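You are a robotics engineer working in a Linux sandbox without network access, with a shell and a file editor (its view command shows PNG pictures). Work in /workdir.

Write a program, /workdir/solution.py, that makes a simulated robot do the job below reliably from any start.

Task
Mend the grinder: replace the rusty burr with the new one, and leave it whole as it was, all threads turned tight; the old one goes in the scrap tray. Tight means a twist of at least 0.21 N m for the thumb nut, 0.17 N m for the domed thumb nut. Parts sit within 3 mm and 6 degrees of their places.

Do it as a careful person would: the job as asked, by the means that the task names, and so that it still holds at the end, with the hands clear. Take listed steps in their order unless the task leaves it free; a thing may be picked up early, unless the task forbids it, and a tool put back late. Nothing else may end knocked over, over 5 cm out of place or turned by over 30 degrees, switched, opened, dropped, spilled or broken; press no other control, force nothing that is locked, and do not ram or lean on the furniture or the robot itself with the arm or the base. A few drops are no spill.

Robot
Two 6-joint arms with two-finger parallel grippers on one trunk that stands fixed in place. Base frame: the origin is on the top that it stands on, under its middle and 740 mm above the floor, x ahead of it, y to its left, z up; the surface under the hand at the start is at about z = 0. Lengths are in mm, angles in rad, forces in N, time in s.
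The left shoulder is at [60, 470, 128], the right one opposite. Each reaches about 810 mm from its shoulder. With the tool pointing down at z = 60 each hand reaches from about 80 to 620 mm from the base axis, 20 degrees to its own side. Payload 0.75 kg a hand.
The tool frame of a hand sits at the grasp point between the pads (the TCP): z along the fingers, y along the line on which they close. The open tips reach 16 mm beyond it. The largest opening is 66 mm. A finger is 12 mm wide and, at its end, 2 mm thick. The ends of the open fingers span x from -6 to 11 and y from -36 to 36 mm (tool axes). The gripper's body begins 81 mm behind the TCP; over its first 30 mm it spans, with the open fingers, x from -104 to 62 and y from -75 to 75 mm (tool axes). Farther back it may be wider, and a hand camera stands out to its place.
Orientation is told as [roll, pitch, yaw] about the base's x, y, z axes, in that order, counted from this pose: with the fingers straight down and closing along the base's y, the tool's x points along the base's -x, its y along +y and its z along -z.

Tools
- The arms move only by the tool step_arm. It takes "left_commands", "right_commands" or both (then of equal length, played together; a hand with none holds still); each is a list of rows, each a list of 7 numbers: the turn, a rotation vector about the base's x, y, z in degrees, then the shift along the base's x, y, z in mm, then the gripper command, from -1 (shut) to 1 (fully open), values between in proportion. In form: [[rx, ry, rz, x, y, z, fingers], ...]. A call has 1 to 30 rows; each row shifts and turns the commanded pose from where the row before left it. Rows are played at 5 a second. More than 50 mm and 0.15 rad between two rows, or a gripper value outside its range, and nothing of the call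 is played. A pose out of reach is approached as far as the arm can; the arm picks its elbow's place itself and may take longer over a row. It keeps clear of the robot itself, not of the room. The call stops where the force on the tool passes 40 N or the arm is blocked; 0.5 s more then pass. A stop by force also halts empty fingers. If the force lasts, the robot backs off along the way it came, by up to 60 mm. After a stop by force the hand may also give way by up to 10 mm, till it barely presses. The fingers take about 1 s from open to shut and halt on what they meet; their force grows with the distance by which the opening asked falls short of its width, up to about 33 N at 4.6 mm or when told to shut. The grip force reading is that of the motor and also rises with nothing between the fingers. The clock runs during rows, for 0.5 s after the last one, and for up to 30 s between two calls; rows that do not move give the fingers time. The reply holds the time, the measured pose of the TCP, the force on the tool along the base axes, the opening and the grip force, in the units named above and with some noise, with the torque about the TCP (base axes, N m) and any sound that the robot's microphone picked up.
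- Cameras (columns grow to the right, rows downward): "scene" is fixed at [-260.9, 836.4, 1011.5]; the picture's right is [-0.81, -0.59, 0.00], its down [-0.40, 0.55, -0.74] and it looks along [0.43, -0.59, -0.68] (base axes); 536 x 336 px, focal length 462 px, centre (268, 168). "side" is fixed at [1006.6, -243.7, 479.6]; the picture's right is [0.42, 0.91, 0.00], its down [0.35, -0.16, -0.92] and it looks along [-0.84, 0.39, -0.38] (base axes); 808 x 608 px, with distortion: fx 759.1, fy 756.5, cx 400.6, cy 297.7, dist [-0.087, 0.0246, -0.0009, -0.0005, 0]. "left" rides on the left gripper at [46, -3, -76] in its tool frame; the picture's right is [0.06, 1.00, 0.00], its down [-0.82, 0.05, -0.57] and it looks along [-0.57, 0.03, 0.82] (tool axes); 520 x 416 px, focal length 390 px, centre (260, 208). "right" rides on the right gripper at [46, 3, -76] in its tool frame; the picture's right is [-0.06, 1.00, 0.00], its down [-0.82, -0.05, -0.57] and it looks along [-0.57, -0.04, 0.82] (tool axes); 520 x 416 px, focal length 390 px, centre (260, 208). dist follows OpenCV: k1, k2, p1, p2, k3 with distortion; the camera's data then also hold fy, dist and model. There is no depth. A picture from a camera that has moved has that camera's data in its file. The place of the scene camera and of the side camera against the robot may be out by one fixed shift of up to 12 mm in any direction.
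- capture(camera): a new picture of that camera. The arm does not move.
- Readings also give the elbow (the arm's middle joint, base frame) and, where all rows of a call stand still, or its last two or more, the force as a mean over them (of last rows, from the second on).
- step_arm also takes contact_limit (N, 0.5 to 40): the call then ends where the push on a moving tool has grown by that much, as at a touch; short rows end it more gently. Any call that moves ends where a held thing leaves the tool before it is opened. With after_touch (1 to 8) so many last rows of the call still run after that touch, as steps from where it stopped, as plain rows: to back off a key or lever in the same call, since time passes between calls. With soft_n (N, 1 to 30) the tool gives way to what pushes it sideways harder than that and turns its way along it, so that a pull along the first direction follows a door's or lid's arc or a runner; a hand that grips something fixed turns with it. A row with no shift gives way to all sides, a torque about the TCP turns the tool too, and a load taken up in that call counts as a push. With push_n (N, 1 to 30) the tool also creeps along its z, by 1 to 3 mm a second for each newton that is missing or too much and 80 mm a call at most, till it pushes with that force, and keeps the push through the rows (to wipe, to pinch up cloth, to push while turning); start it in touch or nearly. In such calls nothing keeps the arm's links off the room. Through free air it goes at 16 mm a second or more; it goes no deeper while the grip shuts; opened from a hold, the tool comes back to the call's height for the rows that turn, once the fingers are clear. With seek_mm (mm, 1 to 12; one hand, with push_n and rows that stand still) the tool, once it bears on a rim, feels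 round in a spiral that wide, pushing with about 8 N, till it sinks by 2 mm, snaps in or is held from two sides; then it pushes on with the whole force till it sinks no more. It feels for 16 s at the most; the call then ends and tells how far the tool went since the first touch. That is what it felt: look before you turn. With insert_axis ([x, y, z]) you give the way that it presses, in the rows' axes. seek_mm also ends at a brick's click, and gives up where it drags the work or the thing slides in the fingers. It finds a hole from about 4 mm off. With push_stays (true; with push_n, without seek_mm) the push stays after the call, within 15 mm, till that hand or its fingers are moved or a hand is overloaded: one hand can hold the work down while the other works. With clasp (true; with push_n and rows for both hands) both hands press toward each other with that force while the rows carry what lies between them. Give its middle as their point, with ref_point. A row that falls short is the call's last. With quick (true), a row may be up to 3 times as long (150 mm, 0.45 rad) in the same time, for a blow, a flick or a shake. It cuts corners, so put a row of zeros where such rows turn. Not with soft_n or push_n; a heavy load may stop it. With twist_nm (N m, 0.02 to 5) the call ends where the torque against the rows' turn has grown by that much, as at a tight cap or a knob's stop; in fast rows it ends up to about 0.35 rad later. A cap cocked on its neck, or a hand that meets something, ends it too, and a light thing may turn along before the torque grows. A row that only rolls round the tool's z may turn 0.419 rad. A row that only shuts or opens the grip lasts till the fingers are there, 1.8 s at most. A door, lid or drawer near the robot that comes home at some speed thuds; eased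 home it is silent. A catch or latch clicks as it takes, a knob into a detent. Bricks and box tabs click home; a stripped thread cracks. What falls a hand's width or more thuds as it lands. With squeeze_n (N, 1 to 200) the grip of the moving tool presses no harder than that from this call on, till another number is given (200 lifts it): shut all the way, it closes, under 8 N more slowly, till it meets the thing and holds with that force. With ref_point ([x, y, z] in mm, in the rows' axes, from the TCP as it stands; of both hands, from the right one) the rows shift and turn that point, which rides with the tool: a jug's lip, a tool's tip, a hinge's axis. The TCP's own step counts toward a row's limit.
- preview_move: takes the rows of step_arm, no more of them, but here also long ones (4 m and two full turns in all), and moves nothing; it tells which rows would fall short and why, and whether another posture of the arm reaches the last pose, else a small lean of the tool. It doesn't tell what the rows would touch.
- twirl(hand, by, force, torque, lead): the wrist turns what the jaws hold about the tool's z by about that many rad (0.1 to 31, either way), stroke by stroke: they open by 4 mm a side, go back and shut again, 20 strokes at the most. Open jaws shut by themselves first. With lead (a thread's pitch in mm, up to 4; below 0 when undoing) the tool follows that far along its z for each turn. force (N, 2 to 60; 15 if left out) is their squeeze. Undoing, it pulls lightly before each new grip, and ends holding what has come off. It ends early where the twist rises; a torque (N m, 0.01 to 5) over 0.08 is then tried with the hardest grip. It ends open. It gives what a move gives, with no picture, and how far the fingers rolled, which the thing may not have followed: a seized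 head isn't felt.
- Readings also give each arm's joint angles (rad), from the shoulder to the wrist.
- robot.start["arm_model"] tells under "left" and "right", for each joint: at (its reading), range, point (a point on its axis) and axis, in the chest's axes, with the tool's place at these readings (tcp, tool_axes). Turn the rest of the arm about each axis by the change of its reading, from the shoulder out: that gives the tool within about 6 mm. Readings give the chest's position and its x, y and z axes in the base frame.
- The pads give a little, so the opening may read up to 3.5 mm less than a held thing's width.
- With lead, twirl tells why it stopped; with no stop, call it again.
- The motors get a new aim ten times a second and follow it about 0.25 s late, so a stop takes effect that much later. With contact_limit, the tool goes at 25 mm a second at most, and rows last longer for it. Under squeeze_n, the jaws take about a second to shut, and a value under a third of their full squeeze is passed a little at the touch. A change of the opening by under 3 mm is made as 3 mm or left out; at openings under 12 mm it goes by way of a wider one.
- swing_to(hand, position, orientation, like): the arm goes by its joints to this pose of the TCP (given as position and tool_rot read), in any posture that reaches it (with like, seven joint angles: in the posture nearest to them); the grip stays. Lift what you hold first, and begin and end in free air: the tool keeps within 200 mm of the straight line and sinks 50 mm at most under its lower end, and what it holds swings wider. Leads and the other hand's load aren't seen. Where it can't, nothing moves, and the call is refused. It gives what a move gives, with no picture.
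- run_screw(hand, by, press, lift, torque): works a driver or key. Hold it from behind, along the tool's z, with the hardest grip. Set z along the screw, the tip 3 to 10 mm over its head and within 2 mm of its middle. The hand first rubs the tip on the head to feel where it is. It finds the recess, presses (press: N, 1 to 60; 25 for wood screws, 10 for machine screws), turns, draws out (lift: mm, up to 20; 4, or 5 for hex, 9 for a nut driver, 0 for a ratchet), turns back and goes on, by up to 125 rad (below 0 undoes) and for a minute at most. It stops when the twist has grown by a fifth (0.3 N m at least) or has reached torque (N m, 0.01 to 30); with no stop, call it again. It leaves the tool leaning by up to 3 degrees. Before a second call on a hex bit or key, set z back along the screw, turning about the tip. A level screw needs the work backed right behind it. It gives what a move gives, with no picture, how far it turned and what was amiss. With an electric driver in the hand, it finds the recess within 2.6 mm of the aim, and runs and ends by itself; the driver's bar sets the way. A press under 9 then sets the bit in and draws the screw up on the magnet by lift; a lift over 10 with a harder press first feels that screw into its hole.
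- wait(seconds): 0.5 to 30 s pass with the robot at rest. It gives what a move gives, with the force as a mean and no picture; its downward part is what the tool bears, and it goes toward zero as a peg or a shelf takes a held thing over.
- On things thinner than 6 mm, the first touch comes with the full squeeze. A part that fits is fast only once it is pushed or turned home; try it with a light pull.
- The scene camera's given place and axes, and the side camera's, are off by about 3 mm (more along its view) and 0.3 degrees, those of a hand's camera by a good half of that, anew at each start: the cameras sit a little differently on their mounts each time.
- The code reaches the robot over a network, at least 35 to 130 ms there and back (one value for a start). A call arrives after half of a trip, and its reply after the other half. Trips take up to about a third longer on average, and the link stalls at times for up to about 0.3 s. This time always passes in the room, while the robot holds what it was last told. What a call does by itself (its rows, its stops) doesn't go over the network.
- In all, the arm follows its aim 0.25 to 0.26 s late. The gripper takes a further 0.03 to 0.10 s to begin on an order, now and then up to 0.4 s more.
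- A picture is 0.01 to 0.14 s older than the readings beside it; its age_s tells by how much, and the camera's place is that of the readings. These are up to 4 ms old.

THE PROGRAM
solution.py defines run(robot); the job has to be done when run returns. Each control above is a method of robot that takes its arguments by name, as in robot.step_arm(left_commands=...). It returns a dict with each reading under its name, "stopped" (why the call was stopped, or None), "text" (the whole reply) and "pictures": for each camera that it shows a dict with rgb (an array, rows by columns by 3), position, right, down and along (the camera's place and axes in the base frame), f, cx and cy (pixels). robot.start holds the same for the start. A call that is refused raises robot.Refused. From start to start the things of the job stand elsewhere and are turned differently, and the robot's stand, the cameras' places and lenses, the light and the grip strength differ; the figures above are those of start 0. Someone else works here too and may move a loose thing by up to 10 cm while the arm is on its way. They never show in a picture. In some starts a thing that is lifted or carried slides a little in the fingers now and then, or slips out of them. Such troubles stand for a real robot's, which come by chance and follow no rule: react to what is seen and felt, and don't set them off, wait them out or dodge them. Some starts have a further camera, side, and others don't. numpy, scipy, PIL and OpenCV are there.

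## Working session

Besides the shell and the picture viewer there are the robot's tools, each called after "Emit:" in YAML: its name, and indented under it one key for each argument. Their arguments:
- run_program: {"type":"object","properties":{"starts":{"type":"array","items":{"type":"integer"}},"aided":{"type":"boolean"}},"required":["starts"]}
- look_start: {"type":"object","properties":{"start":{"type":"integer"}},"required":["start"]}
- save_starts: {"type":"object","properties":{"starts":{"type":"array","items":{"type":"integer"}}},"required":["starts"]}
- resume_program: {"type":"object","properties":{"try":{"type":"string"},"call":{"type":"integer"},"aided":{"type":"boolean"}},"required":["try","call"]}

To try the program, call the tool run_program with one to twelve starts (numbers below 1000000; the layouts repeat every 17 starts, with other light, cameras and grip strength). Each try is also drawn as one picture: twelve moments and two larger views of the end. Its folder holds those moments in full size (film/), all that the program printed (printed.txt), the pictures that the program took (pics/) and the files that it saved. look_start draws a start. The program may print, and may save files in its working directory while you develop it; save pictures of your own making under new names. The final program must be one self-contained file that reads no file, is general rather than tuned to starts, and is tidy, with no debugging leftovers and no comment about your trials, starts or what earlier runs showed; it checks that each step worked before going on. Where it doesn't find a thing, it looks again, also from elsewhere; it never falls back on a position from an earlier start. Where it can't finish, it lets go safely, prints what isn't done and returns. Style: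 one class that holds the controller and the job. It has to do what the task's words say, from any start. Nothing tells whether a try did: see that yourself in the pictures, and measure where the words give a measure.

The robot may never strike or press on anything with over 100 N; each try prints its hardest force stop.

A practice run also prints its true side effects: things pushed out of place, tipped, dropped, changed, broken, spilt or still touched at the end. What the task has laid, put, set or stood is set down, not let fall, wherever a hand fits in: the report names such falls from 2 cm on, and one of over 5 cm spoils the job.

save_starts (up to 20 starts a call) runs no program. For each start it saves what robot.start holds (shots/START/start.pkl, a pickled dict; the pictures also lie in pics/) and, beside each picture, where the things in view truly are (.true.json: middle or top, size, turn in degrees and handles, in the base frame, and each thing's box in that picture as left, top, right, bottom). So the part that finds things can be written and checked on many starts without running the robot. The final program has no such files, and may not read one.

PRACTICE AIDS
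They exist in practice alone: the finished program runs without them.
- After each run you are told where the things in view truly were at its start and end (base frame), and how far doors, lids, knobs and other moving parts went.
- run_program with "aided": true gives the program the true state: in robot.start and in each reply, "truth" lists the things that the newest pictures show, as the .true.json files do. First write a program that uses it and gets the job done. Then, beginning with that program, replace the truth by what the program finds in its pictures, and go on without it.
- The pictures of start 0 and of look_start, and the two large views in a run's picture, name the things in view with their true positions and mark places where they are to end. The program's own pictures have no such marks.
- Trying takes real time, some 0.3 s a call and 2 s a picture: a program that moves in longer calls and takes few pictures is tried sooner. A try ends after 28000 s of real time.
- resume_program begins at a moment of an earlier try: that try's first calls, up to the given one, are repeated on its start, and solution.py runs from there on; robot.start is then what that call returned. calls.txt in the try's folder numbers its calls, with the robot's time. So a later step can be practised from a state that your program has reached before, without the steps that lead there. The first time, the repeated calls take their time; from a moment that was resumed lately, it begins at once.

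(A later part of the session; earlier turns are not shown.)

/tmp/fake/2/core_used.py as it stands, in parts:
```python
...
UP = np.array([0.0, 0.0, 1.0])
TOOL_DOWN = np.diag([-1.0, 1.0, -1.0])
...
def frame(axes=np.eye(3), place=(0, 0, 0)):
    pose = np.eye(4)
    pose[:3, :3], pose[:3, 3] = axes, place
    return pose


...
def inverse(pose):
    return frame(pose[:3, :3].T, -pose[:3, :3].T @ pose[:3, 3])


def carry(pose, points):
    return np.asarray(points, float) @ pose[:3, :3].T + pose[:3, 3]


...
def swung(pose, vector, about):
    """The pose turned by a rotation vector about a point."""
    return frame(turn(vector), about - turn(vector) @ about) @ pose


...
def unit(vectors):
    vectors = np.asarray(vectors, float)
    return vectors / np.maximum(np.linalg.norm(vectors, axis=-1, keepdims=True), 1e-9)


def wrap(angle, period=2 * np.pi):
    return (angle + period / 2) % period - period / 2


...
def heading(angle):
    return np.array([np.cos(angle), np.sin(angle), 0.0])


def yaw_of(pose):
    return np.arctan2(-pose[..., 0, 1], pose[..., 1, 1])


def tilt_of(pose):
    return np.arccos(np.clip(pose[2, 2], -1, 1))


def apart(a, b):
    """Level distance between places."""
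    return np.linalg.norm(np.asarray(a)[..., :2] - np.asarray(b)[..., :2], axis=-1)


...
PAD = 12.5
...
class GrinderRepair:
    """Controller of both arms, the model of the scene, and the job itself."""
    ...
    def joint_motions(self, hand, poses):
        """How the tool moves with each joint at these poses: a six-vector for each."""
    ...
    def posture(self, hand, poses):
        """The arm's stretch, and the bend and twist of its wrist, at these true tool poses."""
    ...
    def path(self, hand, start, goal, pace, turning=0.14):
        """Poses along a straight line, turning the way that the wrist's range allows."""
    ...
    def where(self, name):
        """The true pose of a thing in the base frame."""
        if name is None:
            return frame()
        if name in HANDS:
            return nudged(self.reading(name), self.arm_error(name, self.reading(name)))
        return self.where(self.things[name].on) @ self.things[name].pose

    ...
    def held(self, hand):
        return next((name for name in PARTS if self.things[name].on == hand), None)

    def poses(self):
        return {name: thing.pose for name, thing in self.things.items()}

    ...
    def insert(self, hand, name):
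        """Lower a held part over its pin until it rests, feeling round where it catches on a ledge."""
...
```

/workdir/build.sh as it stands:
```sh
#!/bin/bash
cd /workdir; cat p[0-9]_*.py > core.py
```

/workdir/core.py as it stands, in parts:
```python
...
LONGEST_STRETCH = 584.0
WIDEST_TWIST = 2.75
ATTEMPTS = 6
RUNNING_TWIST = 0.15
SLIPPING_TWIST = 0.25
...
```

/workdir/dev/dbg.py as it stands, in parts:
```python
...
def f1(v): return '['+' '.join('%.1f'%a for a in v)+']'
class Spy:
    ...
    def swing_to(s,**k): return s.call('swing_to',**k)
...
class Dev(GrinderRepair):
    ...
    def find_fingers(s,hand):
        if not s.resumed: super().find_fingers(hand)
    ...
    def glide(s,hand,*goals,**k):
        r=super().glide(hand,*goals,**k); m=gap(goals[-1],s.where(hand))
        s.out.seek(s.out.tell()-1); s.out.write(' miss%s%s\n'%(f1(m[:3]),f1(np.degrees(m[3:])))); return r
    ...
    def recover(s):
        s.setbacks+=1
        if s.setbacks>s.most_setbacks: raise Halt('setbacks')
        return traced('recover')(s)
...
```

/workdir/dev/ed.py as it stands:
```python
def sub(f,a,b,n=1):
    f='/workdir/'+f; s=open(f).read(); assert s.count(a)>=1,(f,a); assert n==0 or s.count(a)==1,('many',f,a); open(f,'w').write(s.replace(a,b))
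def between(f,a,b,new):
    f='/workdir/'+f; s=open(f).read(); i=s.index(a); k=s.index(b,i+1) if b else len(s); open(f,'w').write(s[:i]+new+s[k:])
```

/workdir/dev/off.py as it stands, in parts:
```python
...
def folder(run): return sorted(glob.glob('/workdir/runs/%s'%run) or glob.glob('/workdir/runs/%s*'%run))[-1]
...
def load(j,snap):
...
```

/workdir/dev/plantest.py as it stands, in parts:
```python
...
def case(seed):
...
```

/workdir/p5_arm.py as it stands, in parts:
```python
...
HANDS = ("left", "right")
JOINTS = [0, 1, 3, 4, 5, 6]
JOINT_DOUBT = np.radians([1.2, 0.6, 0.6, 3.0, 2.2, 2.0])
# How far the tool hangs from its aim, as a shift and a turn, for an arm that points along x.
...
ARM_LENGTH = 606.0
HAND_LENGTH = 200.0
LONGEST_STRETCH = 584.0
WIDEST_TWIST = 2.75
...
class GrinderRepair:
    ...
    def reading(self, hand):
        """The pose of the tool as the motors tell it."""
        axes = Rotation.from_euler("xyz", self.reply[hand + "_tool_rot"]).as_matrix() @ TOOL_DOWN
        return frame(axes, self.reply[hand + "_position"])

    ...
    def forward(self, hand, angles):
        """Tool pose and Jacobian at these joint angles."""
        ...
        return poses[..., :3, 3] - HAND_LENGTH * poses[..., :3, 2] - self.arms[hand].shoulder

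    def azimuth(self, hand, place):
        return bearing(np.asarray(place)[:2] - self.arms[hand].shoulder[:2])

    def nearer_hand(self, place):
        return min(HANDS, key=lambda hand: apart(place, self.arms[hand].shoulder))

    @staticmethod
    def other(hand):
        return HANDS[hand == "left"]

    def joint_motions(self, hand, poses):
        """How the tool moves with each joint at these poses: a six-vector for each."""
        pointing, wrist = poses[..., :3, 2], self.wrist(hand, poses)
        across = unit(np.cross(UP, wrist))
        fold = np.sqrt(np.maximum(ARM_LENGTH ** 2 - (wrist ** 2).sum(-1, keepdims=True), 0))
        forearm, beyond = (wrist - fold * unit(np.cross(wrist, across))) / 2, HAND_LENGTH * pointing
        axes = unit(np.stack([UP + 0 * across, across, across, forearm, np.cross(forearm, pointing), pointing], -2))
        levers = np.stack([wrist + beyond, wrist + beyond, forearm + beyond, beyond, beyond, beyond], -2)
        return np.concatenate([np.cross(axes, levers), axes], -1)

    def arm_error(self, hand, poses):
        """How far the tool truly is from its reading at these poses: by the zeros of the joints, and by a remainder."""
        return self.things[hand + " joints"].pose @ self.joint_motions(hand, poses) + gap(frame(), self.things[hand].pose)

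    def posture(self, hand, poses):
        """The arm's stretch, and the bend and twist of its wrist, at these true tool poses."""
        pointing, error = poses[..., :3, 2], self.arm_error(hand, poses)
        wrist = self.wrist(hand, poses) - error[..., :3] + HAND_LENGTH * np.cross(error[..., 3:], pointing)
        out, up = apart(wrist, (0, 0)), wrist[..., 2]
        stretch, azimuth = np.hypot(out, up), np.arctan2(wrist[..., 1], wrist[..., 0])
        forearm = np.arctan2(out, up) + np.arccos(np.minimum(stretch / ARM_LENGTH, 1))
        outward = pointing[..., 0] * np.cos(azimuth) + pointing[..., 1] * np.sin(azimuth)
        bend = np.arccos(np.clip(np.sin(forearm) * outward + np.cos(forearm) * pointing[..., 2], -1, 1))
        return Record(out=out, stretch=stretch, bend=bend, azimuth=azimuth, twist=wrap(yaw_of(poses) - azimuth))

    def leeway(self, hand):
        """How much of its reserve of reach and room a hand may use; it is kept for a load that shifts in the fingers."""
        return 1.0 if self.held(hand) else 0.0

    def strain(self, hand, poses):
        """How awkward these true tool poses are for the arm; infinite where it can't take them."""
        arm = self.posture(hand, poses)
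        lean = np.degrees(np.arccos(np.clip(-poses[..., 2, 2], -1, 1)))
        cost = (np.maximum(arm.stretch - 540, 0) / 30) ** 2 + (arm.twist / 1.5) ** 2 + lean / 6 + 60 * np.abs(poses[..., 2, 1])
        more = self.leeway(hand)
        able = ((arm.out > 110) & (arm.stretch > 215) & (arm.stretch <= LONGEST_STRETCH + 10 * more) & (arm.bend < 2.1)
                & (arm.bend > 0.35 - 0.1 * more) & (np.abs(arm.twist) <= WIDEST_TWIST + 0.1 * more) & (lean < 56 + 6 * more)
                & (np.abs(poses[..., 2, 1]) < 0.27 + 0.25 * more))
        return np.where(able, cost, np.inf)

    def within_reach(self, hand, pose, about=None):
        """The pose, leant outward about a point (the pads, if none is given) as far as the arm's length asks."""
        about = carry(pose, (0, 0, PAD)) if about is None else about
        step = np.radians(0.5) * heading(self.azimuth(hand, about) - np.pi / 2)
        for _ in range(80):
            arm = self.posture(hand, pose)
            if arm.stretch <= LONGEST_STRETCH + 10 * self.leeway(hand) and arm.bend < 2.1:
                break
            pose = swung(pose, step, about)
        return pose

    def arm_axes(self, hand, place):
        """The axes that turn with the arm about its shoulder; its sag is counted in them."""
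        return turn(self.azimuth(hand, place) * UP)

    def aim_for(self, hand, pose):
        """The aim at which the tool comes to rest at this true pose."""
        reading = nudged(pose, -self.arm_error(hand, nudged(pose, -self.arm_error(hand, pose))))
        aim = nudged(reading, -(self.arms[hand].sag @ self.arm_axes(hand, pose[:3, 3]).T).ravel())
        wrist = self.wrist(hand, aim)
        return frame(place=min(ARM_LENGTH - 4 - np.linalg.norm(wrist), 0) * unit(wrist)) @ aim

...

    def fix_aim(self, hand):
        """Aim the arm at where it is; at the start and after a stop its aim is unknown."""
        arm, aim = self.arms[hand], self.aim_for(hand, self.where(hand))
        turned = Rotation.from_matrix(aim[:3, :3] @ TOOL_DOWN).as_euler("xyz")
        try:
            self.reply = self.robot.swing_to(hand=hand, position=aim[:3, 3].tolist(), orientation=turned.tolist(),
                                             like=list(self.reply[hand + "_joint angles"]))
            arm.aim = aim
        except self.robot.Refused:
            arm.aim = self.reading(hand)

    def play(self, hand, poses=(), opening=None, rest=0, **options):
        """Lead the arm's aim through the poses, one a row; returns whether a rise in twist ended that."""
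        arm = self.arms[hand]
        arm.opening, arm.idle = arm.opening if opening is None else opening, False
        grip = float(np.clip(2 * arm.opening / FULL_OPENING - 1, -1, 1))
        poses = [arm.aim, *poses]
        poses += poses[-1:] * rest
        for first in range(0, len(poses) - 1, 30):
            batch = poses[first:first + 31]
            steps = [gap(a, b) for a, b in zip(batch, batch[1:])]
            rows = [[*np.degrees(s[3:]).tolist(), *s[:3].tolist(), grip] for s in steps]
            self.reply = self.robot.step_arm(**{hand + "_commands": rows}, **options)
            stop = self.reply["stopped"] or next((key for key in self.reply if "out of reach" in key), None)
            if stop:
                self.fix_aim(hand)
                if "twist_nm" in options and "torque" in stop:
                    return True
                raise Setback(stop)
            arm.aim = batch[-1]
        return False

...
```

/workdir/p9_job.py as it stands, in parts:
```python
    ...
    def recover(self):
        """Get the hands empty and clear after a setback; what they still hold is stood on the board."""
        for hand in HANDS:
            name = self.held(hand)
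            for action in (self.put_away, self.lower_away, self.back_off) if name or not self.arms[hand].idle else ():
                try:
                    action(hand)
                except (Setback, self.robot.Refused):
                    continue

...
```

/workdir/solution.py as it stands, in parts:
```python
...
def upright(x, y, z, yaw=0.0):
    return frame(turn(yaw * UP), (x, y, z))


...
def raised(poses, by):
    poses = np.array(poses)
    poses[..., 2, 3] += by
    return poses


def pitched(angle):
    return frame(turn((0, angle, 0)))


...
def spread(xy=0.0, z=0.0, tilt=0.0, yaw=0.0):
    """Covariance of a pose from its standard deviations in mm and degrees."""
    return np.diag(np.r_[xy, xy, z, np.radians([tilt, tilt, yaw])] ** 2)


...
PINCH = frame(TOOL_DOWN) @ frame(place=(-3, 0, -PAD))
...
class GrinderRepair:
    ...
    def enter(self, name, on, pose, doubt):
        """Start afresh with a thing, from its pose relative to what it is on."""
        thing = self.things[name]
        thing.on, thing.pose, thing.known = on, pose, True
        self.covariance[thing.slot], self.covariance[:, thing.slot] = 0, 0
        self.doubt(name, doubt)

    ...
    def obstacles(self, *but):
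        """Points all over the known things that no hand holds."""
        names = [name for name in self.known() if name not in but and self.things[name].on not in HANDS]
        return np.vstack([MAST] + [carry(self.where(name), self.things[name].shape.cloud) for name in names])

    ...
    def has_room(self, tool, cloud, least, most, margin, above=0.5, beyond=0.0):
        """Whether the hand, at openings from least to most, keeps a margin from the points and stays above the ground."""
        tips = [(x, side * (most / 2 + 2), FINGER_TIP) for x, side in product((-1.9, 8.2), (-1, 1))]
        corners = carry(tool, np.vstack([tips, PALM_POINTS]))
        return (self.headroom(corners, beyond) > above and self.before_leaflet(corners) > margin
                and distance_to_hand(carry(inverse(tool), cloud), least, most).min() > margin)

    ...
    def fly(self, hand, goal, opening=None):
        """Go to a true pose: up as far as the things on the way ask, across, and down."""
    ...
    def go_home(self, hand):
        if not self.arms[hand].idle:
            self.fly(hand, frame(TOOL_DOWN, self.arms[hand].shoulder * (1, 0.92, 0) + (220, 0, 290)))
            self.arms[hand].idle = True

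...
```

View /workdir/runs/029_start110/film.png

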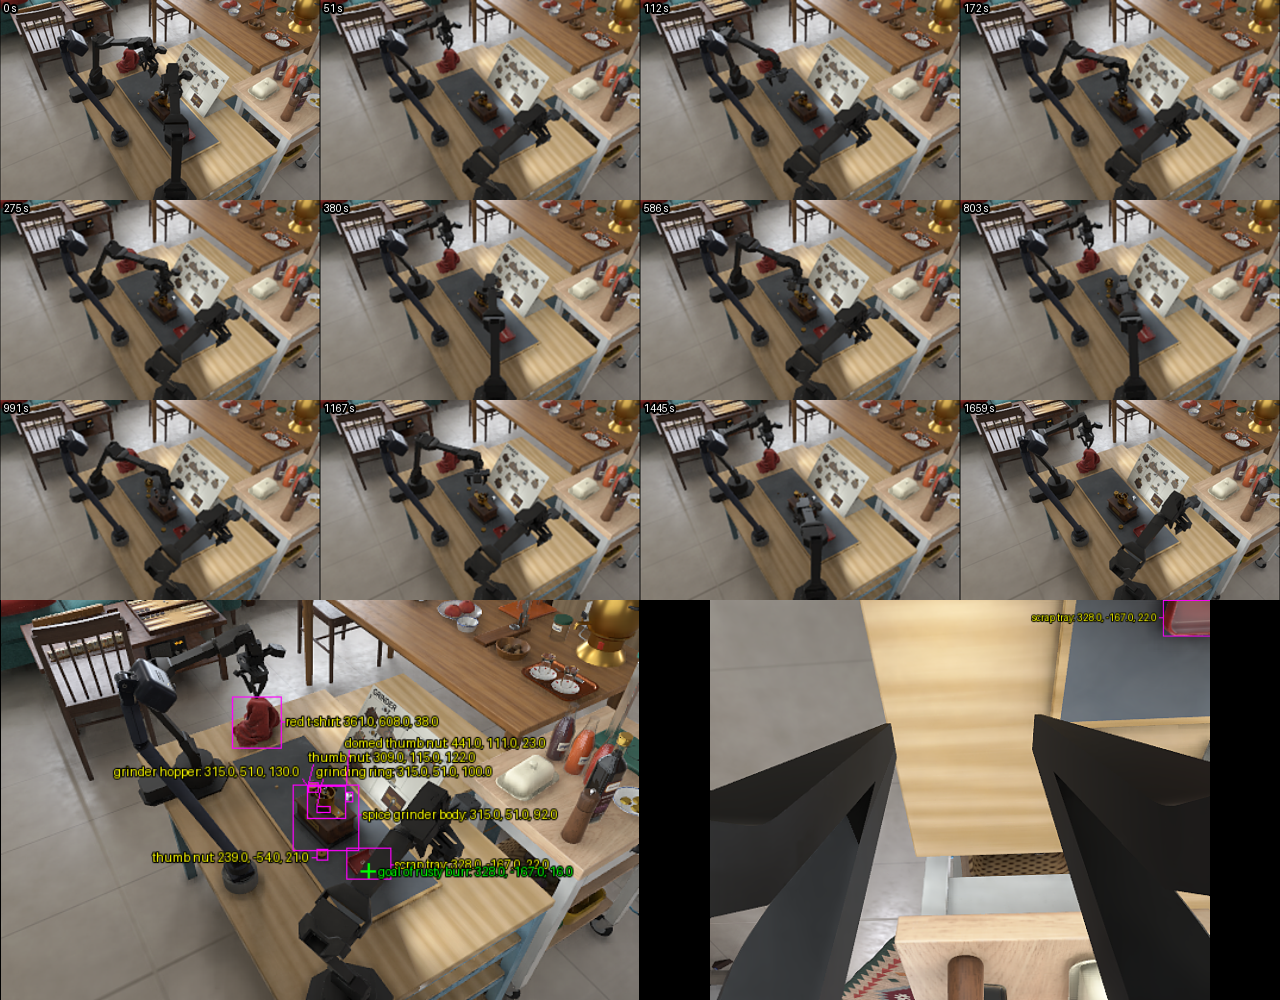

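```bash
cd /workdir && cat > /tmp/t15.py <<'P'
import sys,json; sys.path.insert(0,'/workdir/dev')
from off import *
st=pickle.load(open(folder('027_start61')+'/s/start.pkl','rb')); j=GrinderRepair(Record(start=st))
print(np.array(st['arm_model']['right']['range']).T)
fs=sorted(glob.glob('runs/029_start110/pics/*_right.json'),key=lambda f:int(f.split('/')[-1].split('_')[0]))[-34:]
for f in fs:
    c=json.load(open(f)); cam=frame(np.array([c['right'],c['down'],c['along']]).T,c['position'])
    tool=cam@inverse(j.things['right camera'].pose); p=j.posture('right',tool); m=j.joint_motions('right',tool)
    fore=m[3,3:]; n=np.cross(m[1,3:],fore); d=tool[:3,2]
    print(f.split('/')[-1],f1(tool[:3,3]),'yaw %.0f lean %.0f bend %.2f twist %.2f stretch %.0f inplane %.2f side %.2f'%(np.degrees(yaw_of(tool)),180-np.degrees(tilt_of(tool)),p.bend,p.twist,p.stretch,d@n,d@m[1,3:]))
P
python3 /tmp/t15.py
```

```text
[[-3.05 -1.82  0.    0.03 -3.05 -1.83 -3.05]
 [ 3.05  1.22  0.    3.11  3.05  2.2   3.05]]
478_right.json [323.8 40.0 191.1] yaw 62 lean 16 bend 1.44 twist -0.04 stretch 578 inplane 0.99 side -0.06
480_right.json [329.5 -178.5 98.9] yaw 57 lean 17 bend 0.82 twist 0.18 stretch 376 inplane 0.73 side 0.03
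481_right.json [329.6 -178.4 98.9] yaw 57 lean 17 bend 0.82 twist 0.18 stretch 376 inplane 0.73 side 0.03
489_right.json [332.3 -172.4 46.1] yaw 57 lean 18 bend 0.63 twist 0.19 stretch 358 inplane 0.58 side 0.04
491_right.json [332.8 -174.5 73.6] yaw 57 lean 18 bend 0.72 twist 0.19 stretch 367 inplane 0.66 side 0.03
654_right.json [480.5 -46.2 84.5] yaw 49 lean 11 bend 1.34 twist 0.06 stretch 579 inplane 0.97 side -0.03
774_right.json [245.1 -95.8 72.2] yaw 81 lean 5 bend 1.24 twist 0.29 stretch 455 inplane 0.95 side -0.03
776_right.json [246.2 -93.5 63.1] yaw 81 lean 3 bend 1.20 twist 0.28 stretch 451 inplane 0.93 side -0.03
778_right.json [247.0 -93.0 47.2] yaw 81 lean 3 bend 1.15 twist 0.28 stretch 447 inplane 0.91 side -0.03
780_right.json [247.0 -92.6 34.2] yaw 81 lean 3 bend 1.11 twist 0.29 stretch 444 inplane 0.90 side -0.03
783_right.json [246.1 -92.9 55.4] yaw 81 lean 3 bend 1.18 twist 0.28 stretch 449 inplane 0.92 side -0.03
790_right.json [239.7 -127.4 233.2] yaw 67 lean 3 bend 1.68 twist 0.06 stretch 501 inplane 0.99 side -0.03
792_right.json [227.9 -148.9 105.6] yaw 68 lean 4 bend 1.25 twist 0.08 stretch 414 inplane 0.95 side -0.03
794_right.json [248.7 -146.3 105.8] yaw 130 lean 4 bend 1.27 twist 1.22 stretch 426 inplane 0.95 side -0.03
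797_right.json [218.5 -132.7 105.9] yaw 5 lean 4 bend 1.27 twist -1.06 stretch 424 inplane 0.95 side -0.03
799_right.json [229.3 -147.5 104.8] yaw 68 lean 4 bend 1.26 twist 0.07 stretch 417 inplane 0.95 side -0.04
801_right.json [239.2 -131.8 75.1] yaw 6 lean 31 bend 1.54 twist -0.80 stretch 465 inplane 0.94 side 0.35
803_right.json [238.1 -131.9 59.5] yaw 6 lean 31 bend 1.51 twist -0.79 stretch 462 inplane 0.93 side 0.35
805_right.json [238.2 -131.0 44.8] yaw 6 lean 31 bend 1.47 twist -0.79 stretch 460 inplane 0.93 side 0.35
807_right.json [238.2 -131.6 31.3] yaw 6 lean 31 bend 1.44 twist -0.79 stretch 457 inplane 0.93 side 0.36
810_right.json [238.5 -131.8 52.0] yaw 6 lean 31 bend 1.49 twist -0.79 stretch 460 inplane 0.93 side 0.36
813_right.json [220.6 -231.4 68.1] yaw 125 lean 58 bend 1.26 twist 1.82 stretch 279 inplane 0.48 side 0.82
823_right.json [215.0 -248.9 108.8] yaw 60 lean 4 bend 1.22 twist 0.07 stretch 335 inplane 0.94 side -0.03
825_right.json [235.8 -249.2 110.4] yaw 123 lean 4 bend 1.23 twist 1.23 stretch 347 inplane 0.94 side -0.03
827_right.json [208.1 -233.8 110.2] yaw -3 lean 4 bend 1.22 twist -1.07 stretch 344 inplane 0.94 side -0.02
829_right.json [217.2 -249.4 111.1] yaw 60 lean 4 bend 1.23 twist 0.08 stretch 337 inplane 0.94 side -0.03
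831_right.json [225.2 -220.1 84.5] yaw 121 lean 40 bend 1.53 twist 0.82 stretch 394 inplane 0.90 side -0.44
833_right.json [225.7 -219.8 71.0] yaw 121 lean 40 bend 1.50 twist 0.83 stretch 390 inplane 0.89 side -0.45
835_right.json [226.4 -221.5 56.4] yaw 121 lean 40 bend 1.45 twist 0.83 stretch 386 inplane 0.89 side -0.45
837_right.json [225.6 -221.1 41.6] yaw 121 lean 40 bend 1.42 twist 0.83 stretch 383 inplane 0.88 side -0.44
841_right.json [225.9 -221.1 62.6] yaw 121 lean 40 bend 1.47 twist 0.83 stretch 388 inplane 0.89 side -0.44
844_right.json [228.7 -68.2 65.4] yaw 62 lean 58 bend 0.42 twist -0.18 stretch 272 inplane -0.36 side -0.19
853_right.json [232.1 -65.0 44.6] yaw 62 lean 59 bend 0.50 twist -0.16 stretch 272 inplane -0.45 side -0.17
855_right.json [235.9 -62.5 70.1] yaw 62 lean 59 bend 0.41 twist -0.17 stretch 279 inplane -0.36 side -0.18
```

```bash
cd /workdir && ls runs/029_start110/pics | grep png | sort -n | tail -32 | tr '\n' ' '; echo; sed -n '715,800p' runs/029_start110/calls.txt | awk '{printf "%s:%s:%s ", $1,$2,substr($4,1,3)} END {print ""}'; cd runs/029_start110/pics; python3 /workdir/mont.py -c 4 -s 0.75 783_right.png 790_right.png 799_right.png 810_right.png 813_right.png 829_right.png 841_right.png 844_right.png 853_right.png 855_right.png; ls -la /workdir/v/a.png; head -20 /workdir/mont.py
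```

```text
734_left.png 738_left.png 744_left.png 752_left.png 774_right.png 776_right.png 778_right.png 780_right.png 783_right.png 790_right.png 792_right.png 794_right.png 797_right.png 799_right.png 801_right.png 803_right.png 805_right.png 807_right.png 810_right.png 813_right.png 823_right.png 825_right.png 827_right.png 829_right.png 831_right.png 833_right.png 835_right.png 837_right.png 841_right.png 844_right.png 853_right.png 855_right.png 
715:1400.2:ste 716:1400.3:cap 717:1402.8:ste 718:1402.9:cap 719:1405.5:ste 720:1405.5:cap 721:1408.1:ste 722:1408.2:cap 723:1409.3:ste 724:1412.3:ste 725:1412.3:cap 726:1415.0:ste 727:1415.8:swi 728:1416.6:ste 729:1419.4:ste 730:1421.7:ste 731:1424.7:ste 732:1424.8:cap 733:1429.8:ste 734:1429.9:cap 735:1435.8:ste 736:1435.9:cap 737:1445.2:ste 738:1445.3:cap 739:1454.0:ste 740:1454.0:cap 741:1489.0:ste 742:1489.1:cap 743:1491.7:ste 744:1491.7:cap 745:1494.3:ste 746:1494.4:cap 747:1496.9:ste 748:1497.0:cap 749:1498.1:ste 750:1501.1:ste 751:1501.2:cap 752:1508.4:ste 753:1511.4:ste 754:1511.4:cap 755:1515.0:ste 756:1517.5:ste 757:1519.9:ste 758:1520.7:ste 759:1521.7:ste 760:1524.3:ste 761:1527.1:ste 762:1532.9:ste 763:1533.0:cap 764:1539.0:ste 765:1539.0:cap 766:1548.1:ste 767:1548.2:cap 768:1557.0:ste 769:1557.0:cap 770:1566.7:ste 771:1566.8:cap 772:1569.4:ste 773:1569.5:cap 774:1572.0:ste 775:1572.1:cap 776:1574.7:ste 777:1574.7:cap 778:1577.1:ste 779:1578.1:ste 780:1581.1:ste 781:1581.2:cap 782:1588.2:ste 783:1590.0:ste 784:1590.1:cap 785:1593.8:ste 786:1596.2:ste 787:1598.5:ste 788:1601.0:ste 789:1601.8:ste 790:1602.7:ste 791:1605.3:ste 792:1605.4:cap 793:1609.3:ste 794:1609.4:cap 795:1612.0:ste 796:1612.7:ste 797:1615.3:ste 798:1618.5:ste 799:1620.6:ste 800:1621.4:swi 
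-rw-r--r-- 1 agent agent 1818416 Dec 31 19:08 /workdir/v/a.png
import sys,cv2,numpy as np,glob,os
def mont(files,out,cols=3,scale=1.0,rot=False,gamma=1.0):
    ims=[]
    for f in files:
        im=cv2.imread(f)
        if gamma!=1: im=(255*(im/255.)**gamma).astype(np.uint8)
        if rot: im=cv2.rotate(im,cv2.ROTATE_180)
        im=cv2.resize(im,(int(520*scale),int(416*scale)),interpolation=cv2.INTER_CUBIC if scale>1 else cv2.INTER_AREA)
        cv2.putText(im,os.path.basename(f)[:-4],(5,18),0,0.55,(0,255,255),1)
        ims.append(im)
    while len(ims)%cols: ims.append(ims[0]*0)
    cv2.imwrite(out,np.vstack([np.hstack(ims[r:r+cols]) for r in range(0,len(ims),cols)]))
if __name__=='__main__':
    import argparse
    a=argparse.ArgumentParser(); a.add_argument('files',nargs='+'); a.add_argument('-o',default='v/a.png'); a.add_argument('-c',type=int,default=3); a.add_argument('-s',type=float,default=1); a.add_argument('-r',action='store_true'); a.add_argument('-g',type=float,default=1)
    a=a.parse_args(); mont(a.files,a.o,a.c,a.s,a.r,a.g)
```

```bash
cd /workdir && python3 mont.py -c 4 -s 0.72 -g 0.7 $(for n in 783 799 810 813 829 844 853 855; do echo runs/029_start110/pics/${n}_right.png; done)
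```

```text
(no output)
```

View /workdir/v/a.png

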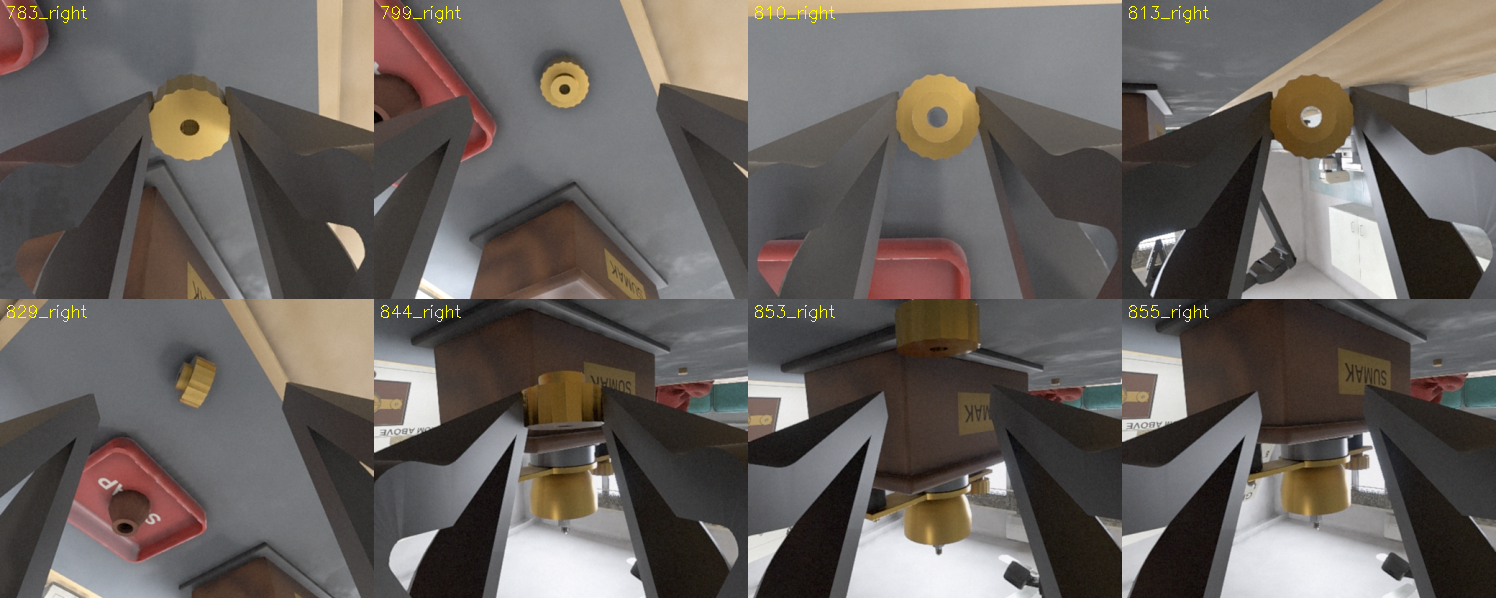

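```bash
cd /workdir && python3 - <<'P'
import sys; sys.path.insert(0,'/workdir/dev')
from ed import *
between('p5_arm.py','''    def posture(self, hand, poses):''','''    def leeway(self, hand):''','''    def posture(self, hand, poses):
        """The arm's stretch and its wrist's state at these true tool poses.

        The wrist's bend has a share that dips below the forearm; without that the wrist would turn over.
        The twist is the hand's yaw against the arm, and the roll is what the last joint takes for it.
        """
        pointing, error = poses[..., :3, 2], self.arm_error(hand, poses)
        wrist = self.wrist(hand, poses) - error[..., :3] + HAND_LENGTH * np.cross(error[..., 3:], pointing)
        stretch, azimuth = np.linalg.norm(wrist, axis=-1), np.arctan2(wrist[..., 1], wrist[..., 0])
        across, forearm = self.forearm(wrist)
        x, y, z = np.moveaxis((unit(forearm)[..., None] * poses[..., :3, :3]).sum(-2), -1, 0)
        twist = wrap(yaw_of(poses) - azimuth)
        return Record(out=apart(wrist, (0, 0)), stretch=stretch, azimuth=azimuth, bend=np.arccos(np.clip(z, -1, 1)), twist=twist,
                      dip=(np.cross(across, unit(forearm)) * pointing).sum(-1), roll=twist + wrap(np.arctan2(-y, -x) - twist))

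''')
between('p5_arm.py','''    def joint_motions(self, hand, poses):''','''        axes = unit(np.stack(''','''    @staticmethod
    def forearm(wrist):
        """The axis of the elbow, and the way from there to a wrist."""
        across = unit(np.cross(UP, wrist))
        fold = np.sqrt(np.maximum(ARM_LENGTH ** 2 - (wrist ** 2).sum(-1, keepdims=True), 0))
        return across, (wrist - fold * unit(np.cross(wrist, across))) / 2

    def joint_motions(self, hand, poses):
        """How the tool moves with each joint at these poses: a six-vector for each."""
        pointing, wrist = poses[..., :3, 2], self.wrist(hand, poses)
        (across, forearm), beyond = self.forearm(wrist), HAND_LENGTH * pointing
''')
sub('p5_arm.py','''                & (arm.bend > 0.35 - 0.1 * more) & (np.abs(arm.twist) <= WIDEST_TWIST + 0.1 * more) & (lean < 56 + 6 * more)
                & (np.abs(poses[..., 2, 1]) < 0.27 + 0.25 * more))''','''                & (arm.dip > 0.27 - 0.1 * more) & (np.abs([arm.twist, arm.roll]).max(0) <= WIDEST_TWIST + 0.1 * more)
                & (lean < 56 + 6 * more) & (np.abs(poses[..., 2, 1]) < 0.27 + 0.25 * more))''')
between('p5_arm.py','''        """The pose, leant outward about a point''','''    def arm_axes(''','''        """The pose, leant about a point (the pads, if none is given) as far as the arm's length and its wrist ask."""
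        about = carry(pose, (0, 0, PAD)) if about is None else about
        outward = np.radians(0.5) * heading(self.azimuth(hand, about) - np.pi / 2)
        for _ in range(80):
            arm = self.posture(hand, pose)
            if arm.stretch > LONGEST_STRETCH + 10 * self.leeway(hand) or arm.bend > 2.1:
                pose = swung(pose, outward, about)
            elif arm.dip < 0.12:
                pose = swung(pose, -outward, about)
            else:
                break
        return pose

''')
between('p5_arm.py','''    def fix_aim(self, hand):''','''    def play(''','''    def swing(self, hand, aim, like):
        """Go to an aim by the joints, in the posture nearest to the given joint angles."""
        turned = Rotation.from_matrix(aim[:3, :3] @ TOOL_DOWN).as_euler("xyz")
        self.reply = self.robot.swing_to(hand=hand, position=aim[:3, 3].tolist(), orientation=turned.tolist(), like=list(like))
        self.arms[hand].aim = aim

    def fix_aim(self, hand):
        """Aim the arm at where it is; at the start and after a stop its aim is unknown."""
        try:
            self.swing(hand, self.aim_for(hand, self.where(hand)), self.reply[hand + "_joint angles"])
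        except self.robot.Refused:
            self.arms[hand].aim = self.reading(hand)

    def unwind(self, hand):
        """Swing a wrist that has turned over back to its usual posture, high in front of the shoulder."""
        forearm_roll, bend = self.reply[hand + "_joint angles"][4:6]
        if bend < 0 or abs(forearm_roll) > 2:
            self.swing(hand, self.forward(hand, np.array(RAISED_ARM)[JOINTS])[0], RAISED_ARM)

''')
sub('p5_arm.py','''JOINT_DOUBT =''','''RAISED_ARM = (0, -0.5, 0, 1.9, 0, 0.6, 0)
JOINT_DOUBT =''')
sub('p9_job.py','''            for action in (self.put_away, self.lower_away, self.back_off) if name or not self.arms[hand].idle else ():''',
'''            actions = (self.put_away, self.lower_away, self.back_off, self.unwind)
            for action in actions if self.held(hand) or not self.arms[hand].idle else ():''')
sub('p9_job.py','''        for hand in HANDS:
            name = self.held(hand)
            actions''','''        for hand in HANDS:
            actions''')
P
./build.sh; cat > /tmp/t16.py <<'P'
import sys,json; sys.path.insert(0,'/workdir/dev')
from off import *
st=pickle.load(open(folder('027_start61')+'/s/start.pkl','rb')); j=GrinderRepair(Record(start=st))
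rng=np.random.default_rng(0)
for h in HANDS:
  print(j.forward(h,np.array(RAISED_ARM)[JOINTS])[0].round(2))
  for i in range(5):
    q=np.array([rng.uniform(-1,1),rng.uniform(0,.6),rng.uniform(.6,1.8),rng.uniform(-1.3,1.3),rng.uniform(.3,1.8),rng.uniform(-2.5,2.5)])
    T=j.forward(h,q)[0]; p=j.posture(h,T); print(q,'az %.2f bend %.2f dip %.2f (%.2f) roll %.2f twist %.2f lean %.0f'%(p.azimuth,p.bend,p.dip,np.sin(q[4])*np.cos(q[3]),p.roll,p.twist,180-np.degrees(tilt_of(T))))
print(j.strain('left',np.array([T,T])))
P
python3 /tmp/t16.py
```

```text
[[ -0.42  -0.     0.91 445.65]
 [ -0.     1.     0.   470.04]
 [ -0.91  -0.    -0.42 387.7 ]
 [  0.     0.     0.     1.  ]]
[ 0.27  0.16  0.65 -1.26  1.52  2.06] az -0.27 bend 1.52 dip 0.31 (0.31) roll 2.06 twist 1.89 lean 79
[ 0.21  0.44  1.25  1.13  1.52 -2.49] az -0.21 bend 1.53 dip 0.42 (0.43) roll -2.48 twist -1.99 lean 65
[ 0.71  0.02  1.48 -0.84  1.59  0.21] az -0.72 bend 1.60 dip 0.66 (0.66) roll 0.20 twist 0.38 lean 48
[-0.4   0.25  0.63 -0.98  1.31  0.74] az 0.40 bend 1.31 dip 0.54 (0.54) roll 0.74 twist 0.98 lean 75
[0.23 0.23 1.8  1.25 1.33 0.75] az -0.23 bend 1.33 dip 0.31 (0.31) roll 0.76 twist 1.49 lean 68
[[  -0.42    0.      0.91  445.78]
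 [   0.      1.      0.   -470.02]
 [  -0.91    0.     -0.42  387.67]
 [   0.      0.      0.      1.  ]]
[ 0.38  0.23  0.76  0.58  1.09 -0.95] az 0.38 bend 1.09 dip 0.74 (0.74) roll 0.95 twist 0.72 lean 68
[-0.03  0.53  1.72 -0.37  1.16 -0.89] az -0.03 bend 1.17 dip 0.86 (0.85) roll 0.89 twist 1.08 lean 24
[0.19 0.2  1.07 1.01 0.64 0.62] az 0.19 bend 0.64 dip 0.32 (0.32) roll -0.62 twist -0.98 lean 86
[-0.83  0.5   1.54 -0.68  1.61 -2.21] az -0.83 bend 1.62 dip 0.78 (0.78) roll 2.21 twist 2.26 lean 48
[-0.33  0.09  1.14  0.77  0.65 -2.24] az -0.33 bend 0.65 dip 0.44 (0.43) roll 2.24 twist 1.63 lean 82
[inf inf]
```

```bash
cd /workdir && cat > dev/driver_flip.py <<'P'
import sys,json; sys.path.insert(0,'/workdir/dev')
from dbg import *
def run(robot):
    j=Dev(robot); h='right'
    for hand in HANDS: j.find_fingers(hand); j.fix_aim(hand)
    j.enter('body',None,upright(315,51,90,-1.5),spread(1)); j.arms['left'].idle=True
    S=j.arms[h].shoulder
    def q(t): print(t,np.array(j.reply[h+'_joint angles']).round(2)[[0,4,5,6]],f1(j.where(h)[:3,3]))
    def pic(n):
        c=json.load(open('/workdir/runs/029_start110/pics/%d_right.json'%n)); cam=frame(np.array([c['right'],c['down'],c['along']]).T,c['position'])
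        return raised(swung(cam@inverse(j.things['right camera'].pose),-1.15*UP,S),5)
    def safe(t,f,*a):
        try: f(*a); q(t)
        except (Setback,robot.Refused) as e: q(t+' !! '+str(e)[:60]); return True
    j.go_home(h); j.fly(h,pic(841)); q('841')
    safe('844',lambda: j.glide(h,raised(pic(841),40),raised(pic(844),40),pic(844),pace=30))
    safe('853',j.glide,h,pic(853)); safe('855',j.glide,h,pic(855)); safe('up',lambda: j.glide(h,raised(pic(855),140),pace=20))
    if safe('view',j.fly,h,pic(790)) | bool(safe('home',j.go_home,h)): j.recover(); q('recovered'); safe('home',j.go_home,h)
    T=j.forward(h,np.array([0,-.2,1.6,3.0,-1.2,2.5]))[0]
    safe('near',lambda: j.swing(h,j.forward(h,np.array([0,-.2,1.6,3.0,-.2,2.5]))[0],[0,-.2,0,1.6,3.0,-.2,2.5]))
    safe('forced',lambda: j.swing(h,T,[0,-.2,0,1.6,3.0,-1.2,2.5])); j.arms[h].idle=False
    safe('home',j.go_home,h); j.arms[h].idle=False; j.recover(); q('recovered'); safe('home',j.go_home,h)
    rng=np.random.default_rng(1); bad=0; worst=[]
    for i in range(30):
        while True:
            az=rng.uniform(-.2,.35); p=S*(1,1,0)+rng.uniform(280,470)*heading(az)+rng.uniform(50,80)*UP
            T=upright(*p,rng.uniform(-3.2,3.2))@pitched(np.radians(rng.choice([-55,-45,45,55,55])))@PINCH
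            a=j.posture(h,T)
            if j.strain(h,T)<np.inf and j.has_room(T,j.obstacles(),0,66,10,20) and (a.dip<.5 or abs(a.roll)>2.2): break
        try: j.fly(h,T); A=np.array(j.reply[h+'_joint angles']); worst.append((A[4],A[5],A[6]+a.roll))
        except Setback as e: bad+=1; q('%d dip %.2f roll %.2f twist %.2f !! %s'%(i,a.dip,a.roll,a.twist,str(e)[:50])); j.recover(); q('rec')
    print('bad',bad,np.min(worst,0),np.max(worst,0)); safe('home',j.go_home,h)
P
cp dev/driver_flip.py solution.py
```

```text
(no output)
```

Emit:
run_program:
  starts: [110]
  aided: true

```text
start 110: the program crashed; ended at 34 s after 13 calls; force stops 0; side effects: none; picture: runs/030_start110/film.png
truly, at the start (base frame, mm): spice grinder body middle [316.0, 49.0, 92.0], turned -86.0 degrees; new burr middle [232.0, 182.0, 25.0], turned -4.0 degrees; grinding ring middle [316.0, 49.0, 100.0], turned -86.0 degrees; grinder hopper middle [316.0, 49.0, 130.0], turned -86.0 degrees; grinder crank middle [280.0, 47.0, 172.0], turned -85.0 degrees; thumb nut middle [311.0, 113.0, 122.0], turned -86.0 degrees; thumb nut middle [321.0, -15.0, 122.0], turned -86.0 degrees; domed thumb nut middle [316.0, 49.0, 176.0], turned -85.0 degrees; rusty burr middle [316.0, 49.0, 103.0], turned -86.0 degrees; sumac scrap top [328.0, -167.0, 16.0], turned -91.0 degrees; scrap tray middle [328.0, -167.0, 22.0], turned -91.0 degrees; grey work board middle [331.0, 83.0, 10.0], turned -91.0 degrees; leaflet middle [605.0, 95.0, 133.0], turned -90.0 degrees
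truly, at the end (base frame, mm): spice grinder body middle [316.0, 49.0, 92.0], turned -86.0 degrees; new burr middle [232.0, 182.0, 25.0], turned -4.0 degrees; grinding ring middle [316.0, 49.0, 100.0], turned -86.0 degrees; grinder hopper middle [316.0, 49.0, 130.0], turned -86.0 degrees; grinder crank middle [280.0, 47.0, 172.0], turned -85.0 degrees; thumb nut middle [311.0, 113.0, 122.0], turned -86.0 degrees; thumb nut middle [321.0, -15.0, 122.0], turned -86.0 degrees; domed thumb nut middle [316.0, 49.0, 176.0], turned -85.0 degrees; rusty burr middle [316.0, 49.0, 103.0], turned -86.0 degrees; sumac scrap top [328.0, -167.0, 16.0], turned -91.0 degrees; grey work board middle [331.0, 83.0, 10.0], turned -91.0 degrees; scrap tray middle [328.0, -167.0, 22.0], turned -91.0 degrees; leaflet middle [605.0, 95.0, 133.0], turned -90.0 degrees
841 [ 0.14 -0.46  1.48 -0.67] [352.8 -516.8 67.2]
844 !! right hand out of reach, approached as far as the arm can [ 0.02 -0.31  0.06  0.27] [482.7 -464.3 112.9]
853 !! right hand out of reach, approached as far as the arm can [ 0.02 -0.32  0.04  0.28] [483.6 -464.2 113.6]
855 !! right hand out of reach, approached as far as the arm can [ 0.02 -0.34  0.03  0.3 ] [484.8 -463.7 115.2]
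up [ 0.1  -0.87  0.24  0.89] [504.4 -462.9 212.9]
view [-0.04 -0.02  1.69 -0.07] [450.5 -492.1 236.2]
home [0.17 0.   1.8  0.17] [278.8 -433.0 294.5]
Traceback (most recent call last):
  File "solution.py", line 18, in run
    if safe('view',j.fly,h,pic(790)) | bool(safe('home',j.go_home,h)): j.recover(); q('recovered'); safe('home',j.go_home,h)
       ~~~~~~~~~~~~~~~~~~~~~~~~~~~~~~^~~~~~~~~~~~~~~~~~~~~~~~~~~~~~~~
TypeError: unsupported operand type(s) for |: 'NoneType' and 'bool'
```

```bash
cd /workdir && python3 - <<'P'
import sys; sys.path.insert(0,'/workdir/dev')
from ed import *
sub('dev/driver_flip.py',"try: f(*a); q(t)\n","try: f(*a); q(t); return False\n")
sub('dev/driver_flip.py',"j.glide(h,raised(pic(841),40),raised(pic(844),40),pic(844),pace=30))","j.glide(h,*raised(j.path(h,pic(841),pic(844),25,.125),25),pic(844),pace=30))")
P
cp dev/driver_flip.py solution.py
```

```text
(no output)
```

Emit:
run_program:
  starts: [110]
  aided: true

```text
start 110: the program ran to its end; ended at 313 s after 98 calls; force stops 0; side effects: none; picture: runs/031_start110/film.png
truly, at the start (base frame, mm): spice grinder body middle [316.0, 49.0, 92.0], turned -86.0 degrees; new burr middle [232.0, 182.0, 25.0], turned -4.0 degrees; grinding ring middle [316.0, 49.0, 100.0], turned -86.0 degrees; grinder hopper middle [316.0, 49.0, 130.0], turned -86.0 degrees; grinder crank middle [280.0, 47.0, 172.0], turned -85.0 degrees; thumb nut middle [311.0, 113.0, 122.0], turned -86.0 degrees; thumb nut middle [321.0, -15.0, 122.0], turned -86.0 degrees; domed thumb nut middle [316.0, 49.0, 176.0], turned -85.0 degrees; rusty burr middle [316.0, 49.0, 103.0], turned -86.0 degrees; sumac scrap top [328.0, -167.0, 16.0], turned -91.0 degrees; scrap tray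 middle [328.0, -167.0, 22.0], turned -91.0 degrees; grey work board middle [331.0, 83.0, 10.0], turned -91.0 degrees; leaflet middle [605.0, 95.0, 133.0], turned -90.0 degrees
truly, at the end (base frame, mm): spice grinder body middle [316.0, 49.0, 92.0], turned -86.0 degrees; new burr middle [232.0, 182.0, 25.0], turned -4.0 degrees; grinding ring middle [316.0, 49.0, 100.0], turned -86.0 degrees; grinder hopper middle [316.0, 49.0, 130.0], turned -86.0 degrees; grinder crank middle [280.0, 47.0, 172.0], turned -85.0 degrees; thumb nut middle [311.0, 113.0, 122.0], turned -86.0 degrees; thumb nut middle [321.0, -15.0, 122.0], turned -86.0 degrees; domed thumb nut middle [316.0, 49.0, 176.0], turned -85.0 degrees; rusty burr middle [316.0, 49.0, 103.0], turned -86.0 degrees; sumac scrap top [328.0, -167.0, 16.0], turned -91.0 degrees; grey work board middle [331.0, 83.0, 10.0], turned -91.0 degrees; scrap tray middle [328.0, -167.0, 22.0], turned -91.0 degrees; leaflet middle [605.0, 95.0, 133.0], turned -90.0 degrees
841 [ 0.14 -0.46  1.48 -0.67] [352.0 -516.8 65.8]
844 !! right hand out of reach, approached as far as the arm can [ 0.01  0.09  0.03 -0.17] [482.4 -465.0 100.2]
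853 [ 0.1   0.38 -0.5  -0.3 ] [498.3 -459.8 48.3]
855 [ 0.1   0.48 -0.42 -0.41] [502.8 -461.8 72.7]
up [ 0.1   2.23 -0.24 -2.22] [506.7 -461.6 214.7]
view !! right hand out of reach, approached as far as the arm can [ 0.03  3.04 -0.92 -3.05] [480.0 -472.4 226.9]
home !! right hand out of reach, approached as far as the arm can [ 0.14  3.06 -1.51 -2.99] [348.9 -444.4 265.1]
recovered [-0.   0.   0.6 -0. ] [451.0 -469.7 379.3]
home [0.16 0.   1.79 0.16] [282.6 -432.3 293.4]
near [ 0.   3.  -0.2  2.5] [554.7 -474.7 472.2]
forced [ 0.   3.  -1.2  2.5] [456.7 -495.9 310.6]
home !! right hand out of reach, approached as far as the arm can [ 0.15  3.01 -1.64  3.05] [341.4 -453.1 293.9]
recovered [ 0.   -0.01  0.59  0.01] [451.5 -469.2 379.4]
home [ 0.17 -0.    1.78  0.17] [279.5 -432.4 289.1]
9 dip 0.66 roll 2.21 twist 1.81 !! right hand out of reach, approached as far as the  [ 0.25 -0.42  0.12  0.47] [417.0 -388.4 89.3]
rec [ 0.26 -0.1   0.58  0.14] [418.3 -385.8 205.7]
12 dip 0.83 roll 2.57 twist 2.45 !! right hand out of reach, approached as far as the  [ 0.08 -0.32  0.11  0.36] [436.9 -448.4 70.6]
rec [ 0.08 -0.04  0.62  0.08] [439.1 -446.3 203.8]
19 dip 0.90 roll -2.65 twist -2.60 !! right hand out of reach, approached as far as the  [ 0.17  1.45 -0.23 -1.06] [410.3 -455.9 77.7]
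rec [ 0.   0.   0.6 -0. ] [451.0 -469.3 371.9]
21 dip 0.78 roll 2.41 twist 2.12 !! right hand out of reach, approached as far as the  [ 0.15 -0.25  0.12  0.27] [390.4 -426.8 70.4]
rec [ 0.14 -0.04  0.67  0.05] [391.2 -427.5 203.7]
25 dip 0.73 roll -2.24 twist -1.95 !! right hand out of reach, approached as far as the  [-0.13  0.26  0.13 -0.3 ] [411.0 -509.9 97.9]
rec [-0.13  0.06  0.56 -0.09] [410.4 -509.7 205.5]
28 dip 0.68 roll 2.41 twist 2.06 !! right hand out of reach, approached as far as the  [ 0.3  -0.34  0.11  0.38] [362.9 -382.2 81.3]
rec [ 0.3  -0.04  0.64  0.08] [364.4 -381.9 203.5]
bad 6 [-1.17  0.75 -0.09] [1.22 1.84 0.07]
home [ 0.17 -0.    1.79  0.18] [282.3 -432.4 292.3]
```

```bash
cd /workdir && python3 - <<'P'
import sys; sys.path.insert(0,'/workdir/dev')
from ed import *
sub('p5_arm.py',"elif arm.dip < 0.12:","elif arm.dip < LEAST_DIP:")
sub('p5_arm.py',"(arm.dip > 0.27 - 0.1 * more)","(arm.dip > LEAST_DIP + 0.1 - 0.1 * more)")
sub('p5_arm.py',"WIDEST_TWIST = 2.75\n","WIDEST_TWIST = 2.75\nLEAST_DIP = 0.3\n")
sub('p5_arm.py',"        for _ in range(80):\n            arm = self.posture","        for _ in range(120):\n            arm = self.posture")
between('dev/driver_flip.py',"    j.go_home(h); j.fly(h,pic(841))","    rng=np.random","    j.go_home(h)\n")
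sub('dev/driver_flip.py',"range(30)","range(45)")
sub('dev/driver_flip.py',"a.dip<.5","a.dip<.55")
P
./build.sh; cp dev/driver_flip.py solution.py
cat > /tmp/pt.sh <<'P'
cd /workdir
python3 - "$1" "$2" <<'Q'
import sys,importlib.util,runpy,os
for k in ('OMP_NUM_THREADS','OPENBLAS_NUM_THREADS','MKL_NUM_THREADS'): os.environ[k]='1'
spec=importlib.util.spec_from_file_location('core',sys.argv[1]); m=importlib.util.module_from_spec(spec); sys.modules['core']=m; spec.loader.exec_module(m)
n=int(sys.argv[2]); sys.path.insert(0,'/workdir/dev'); import plantest
for i in range(n): print(plantest.case(i)[1],flush=True)
Q
P
cp core.py /tmp/core_new.py
(timeout 1500 bash /tmp/pt.sh old/v10/core.py 100 > /tmp/plan_v10.txt 2>&1 &); (timeout 1500 bash /tmp/pt.sh /tmp/core_new.py 100 > /tmp/plan_new.txt 2>&1 &); sleep 1
```

```text
(no output)
```

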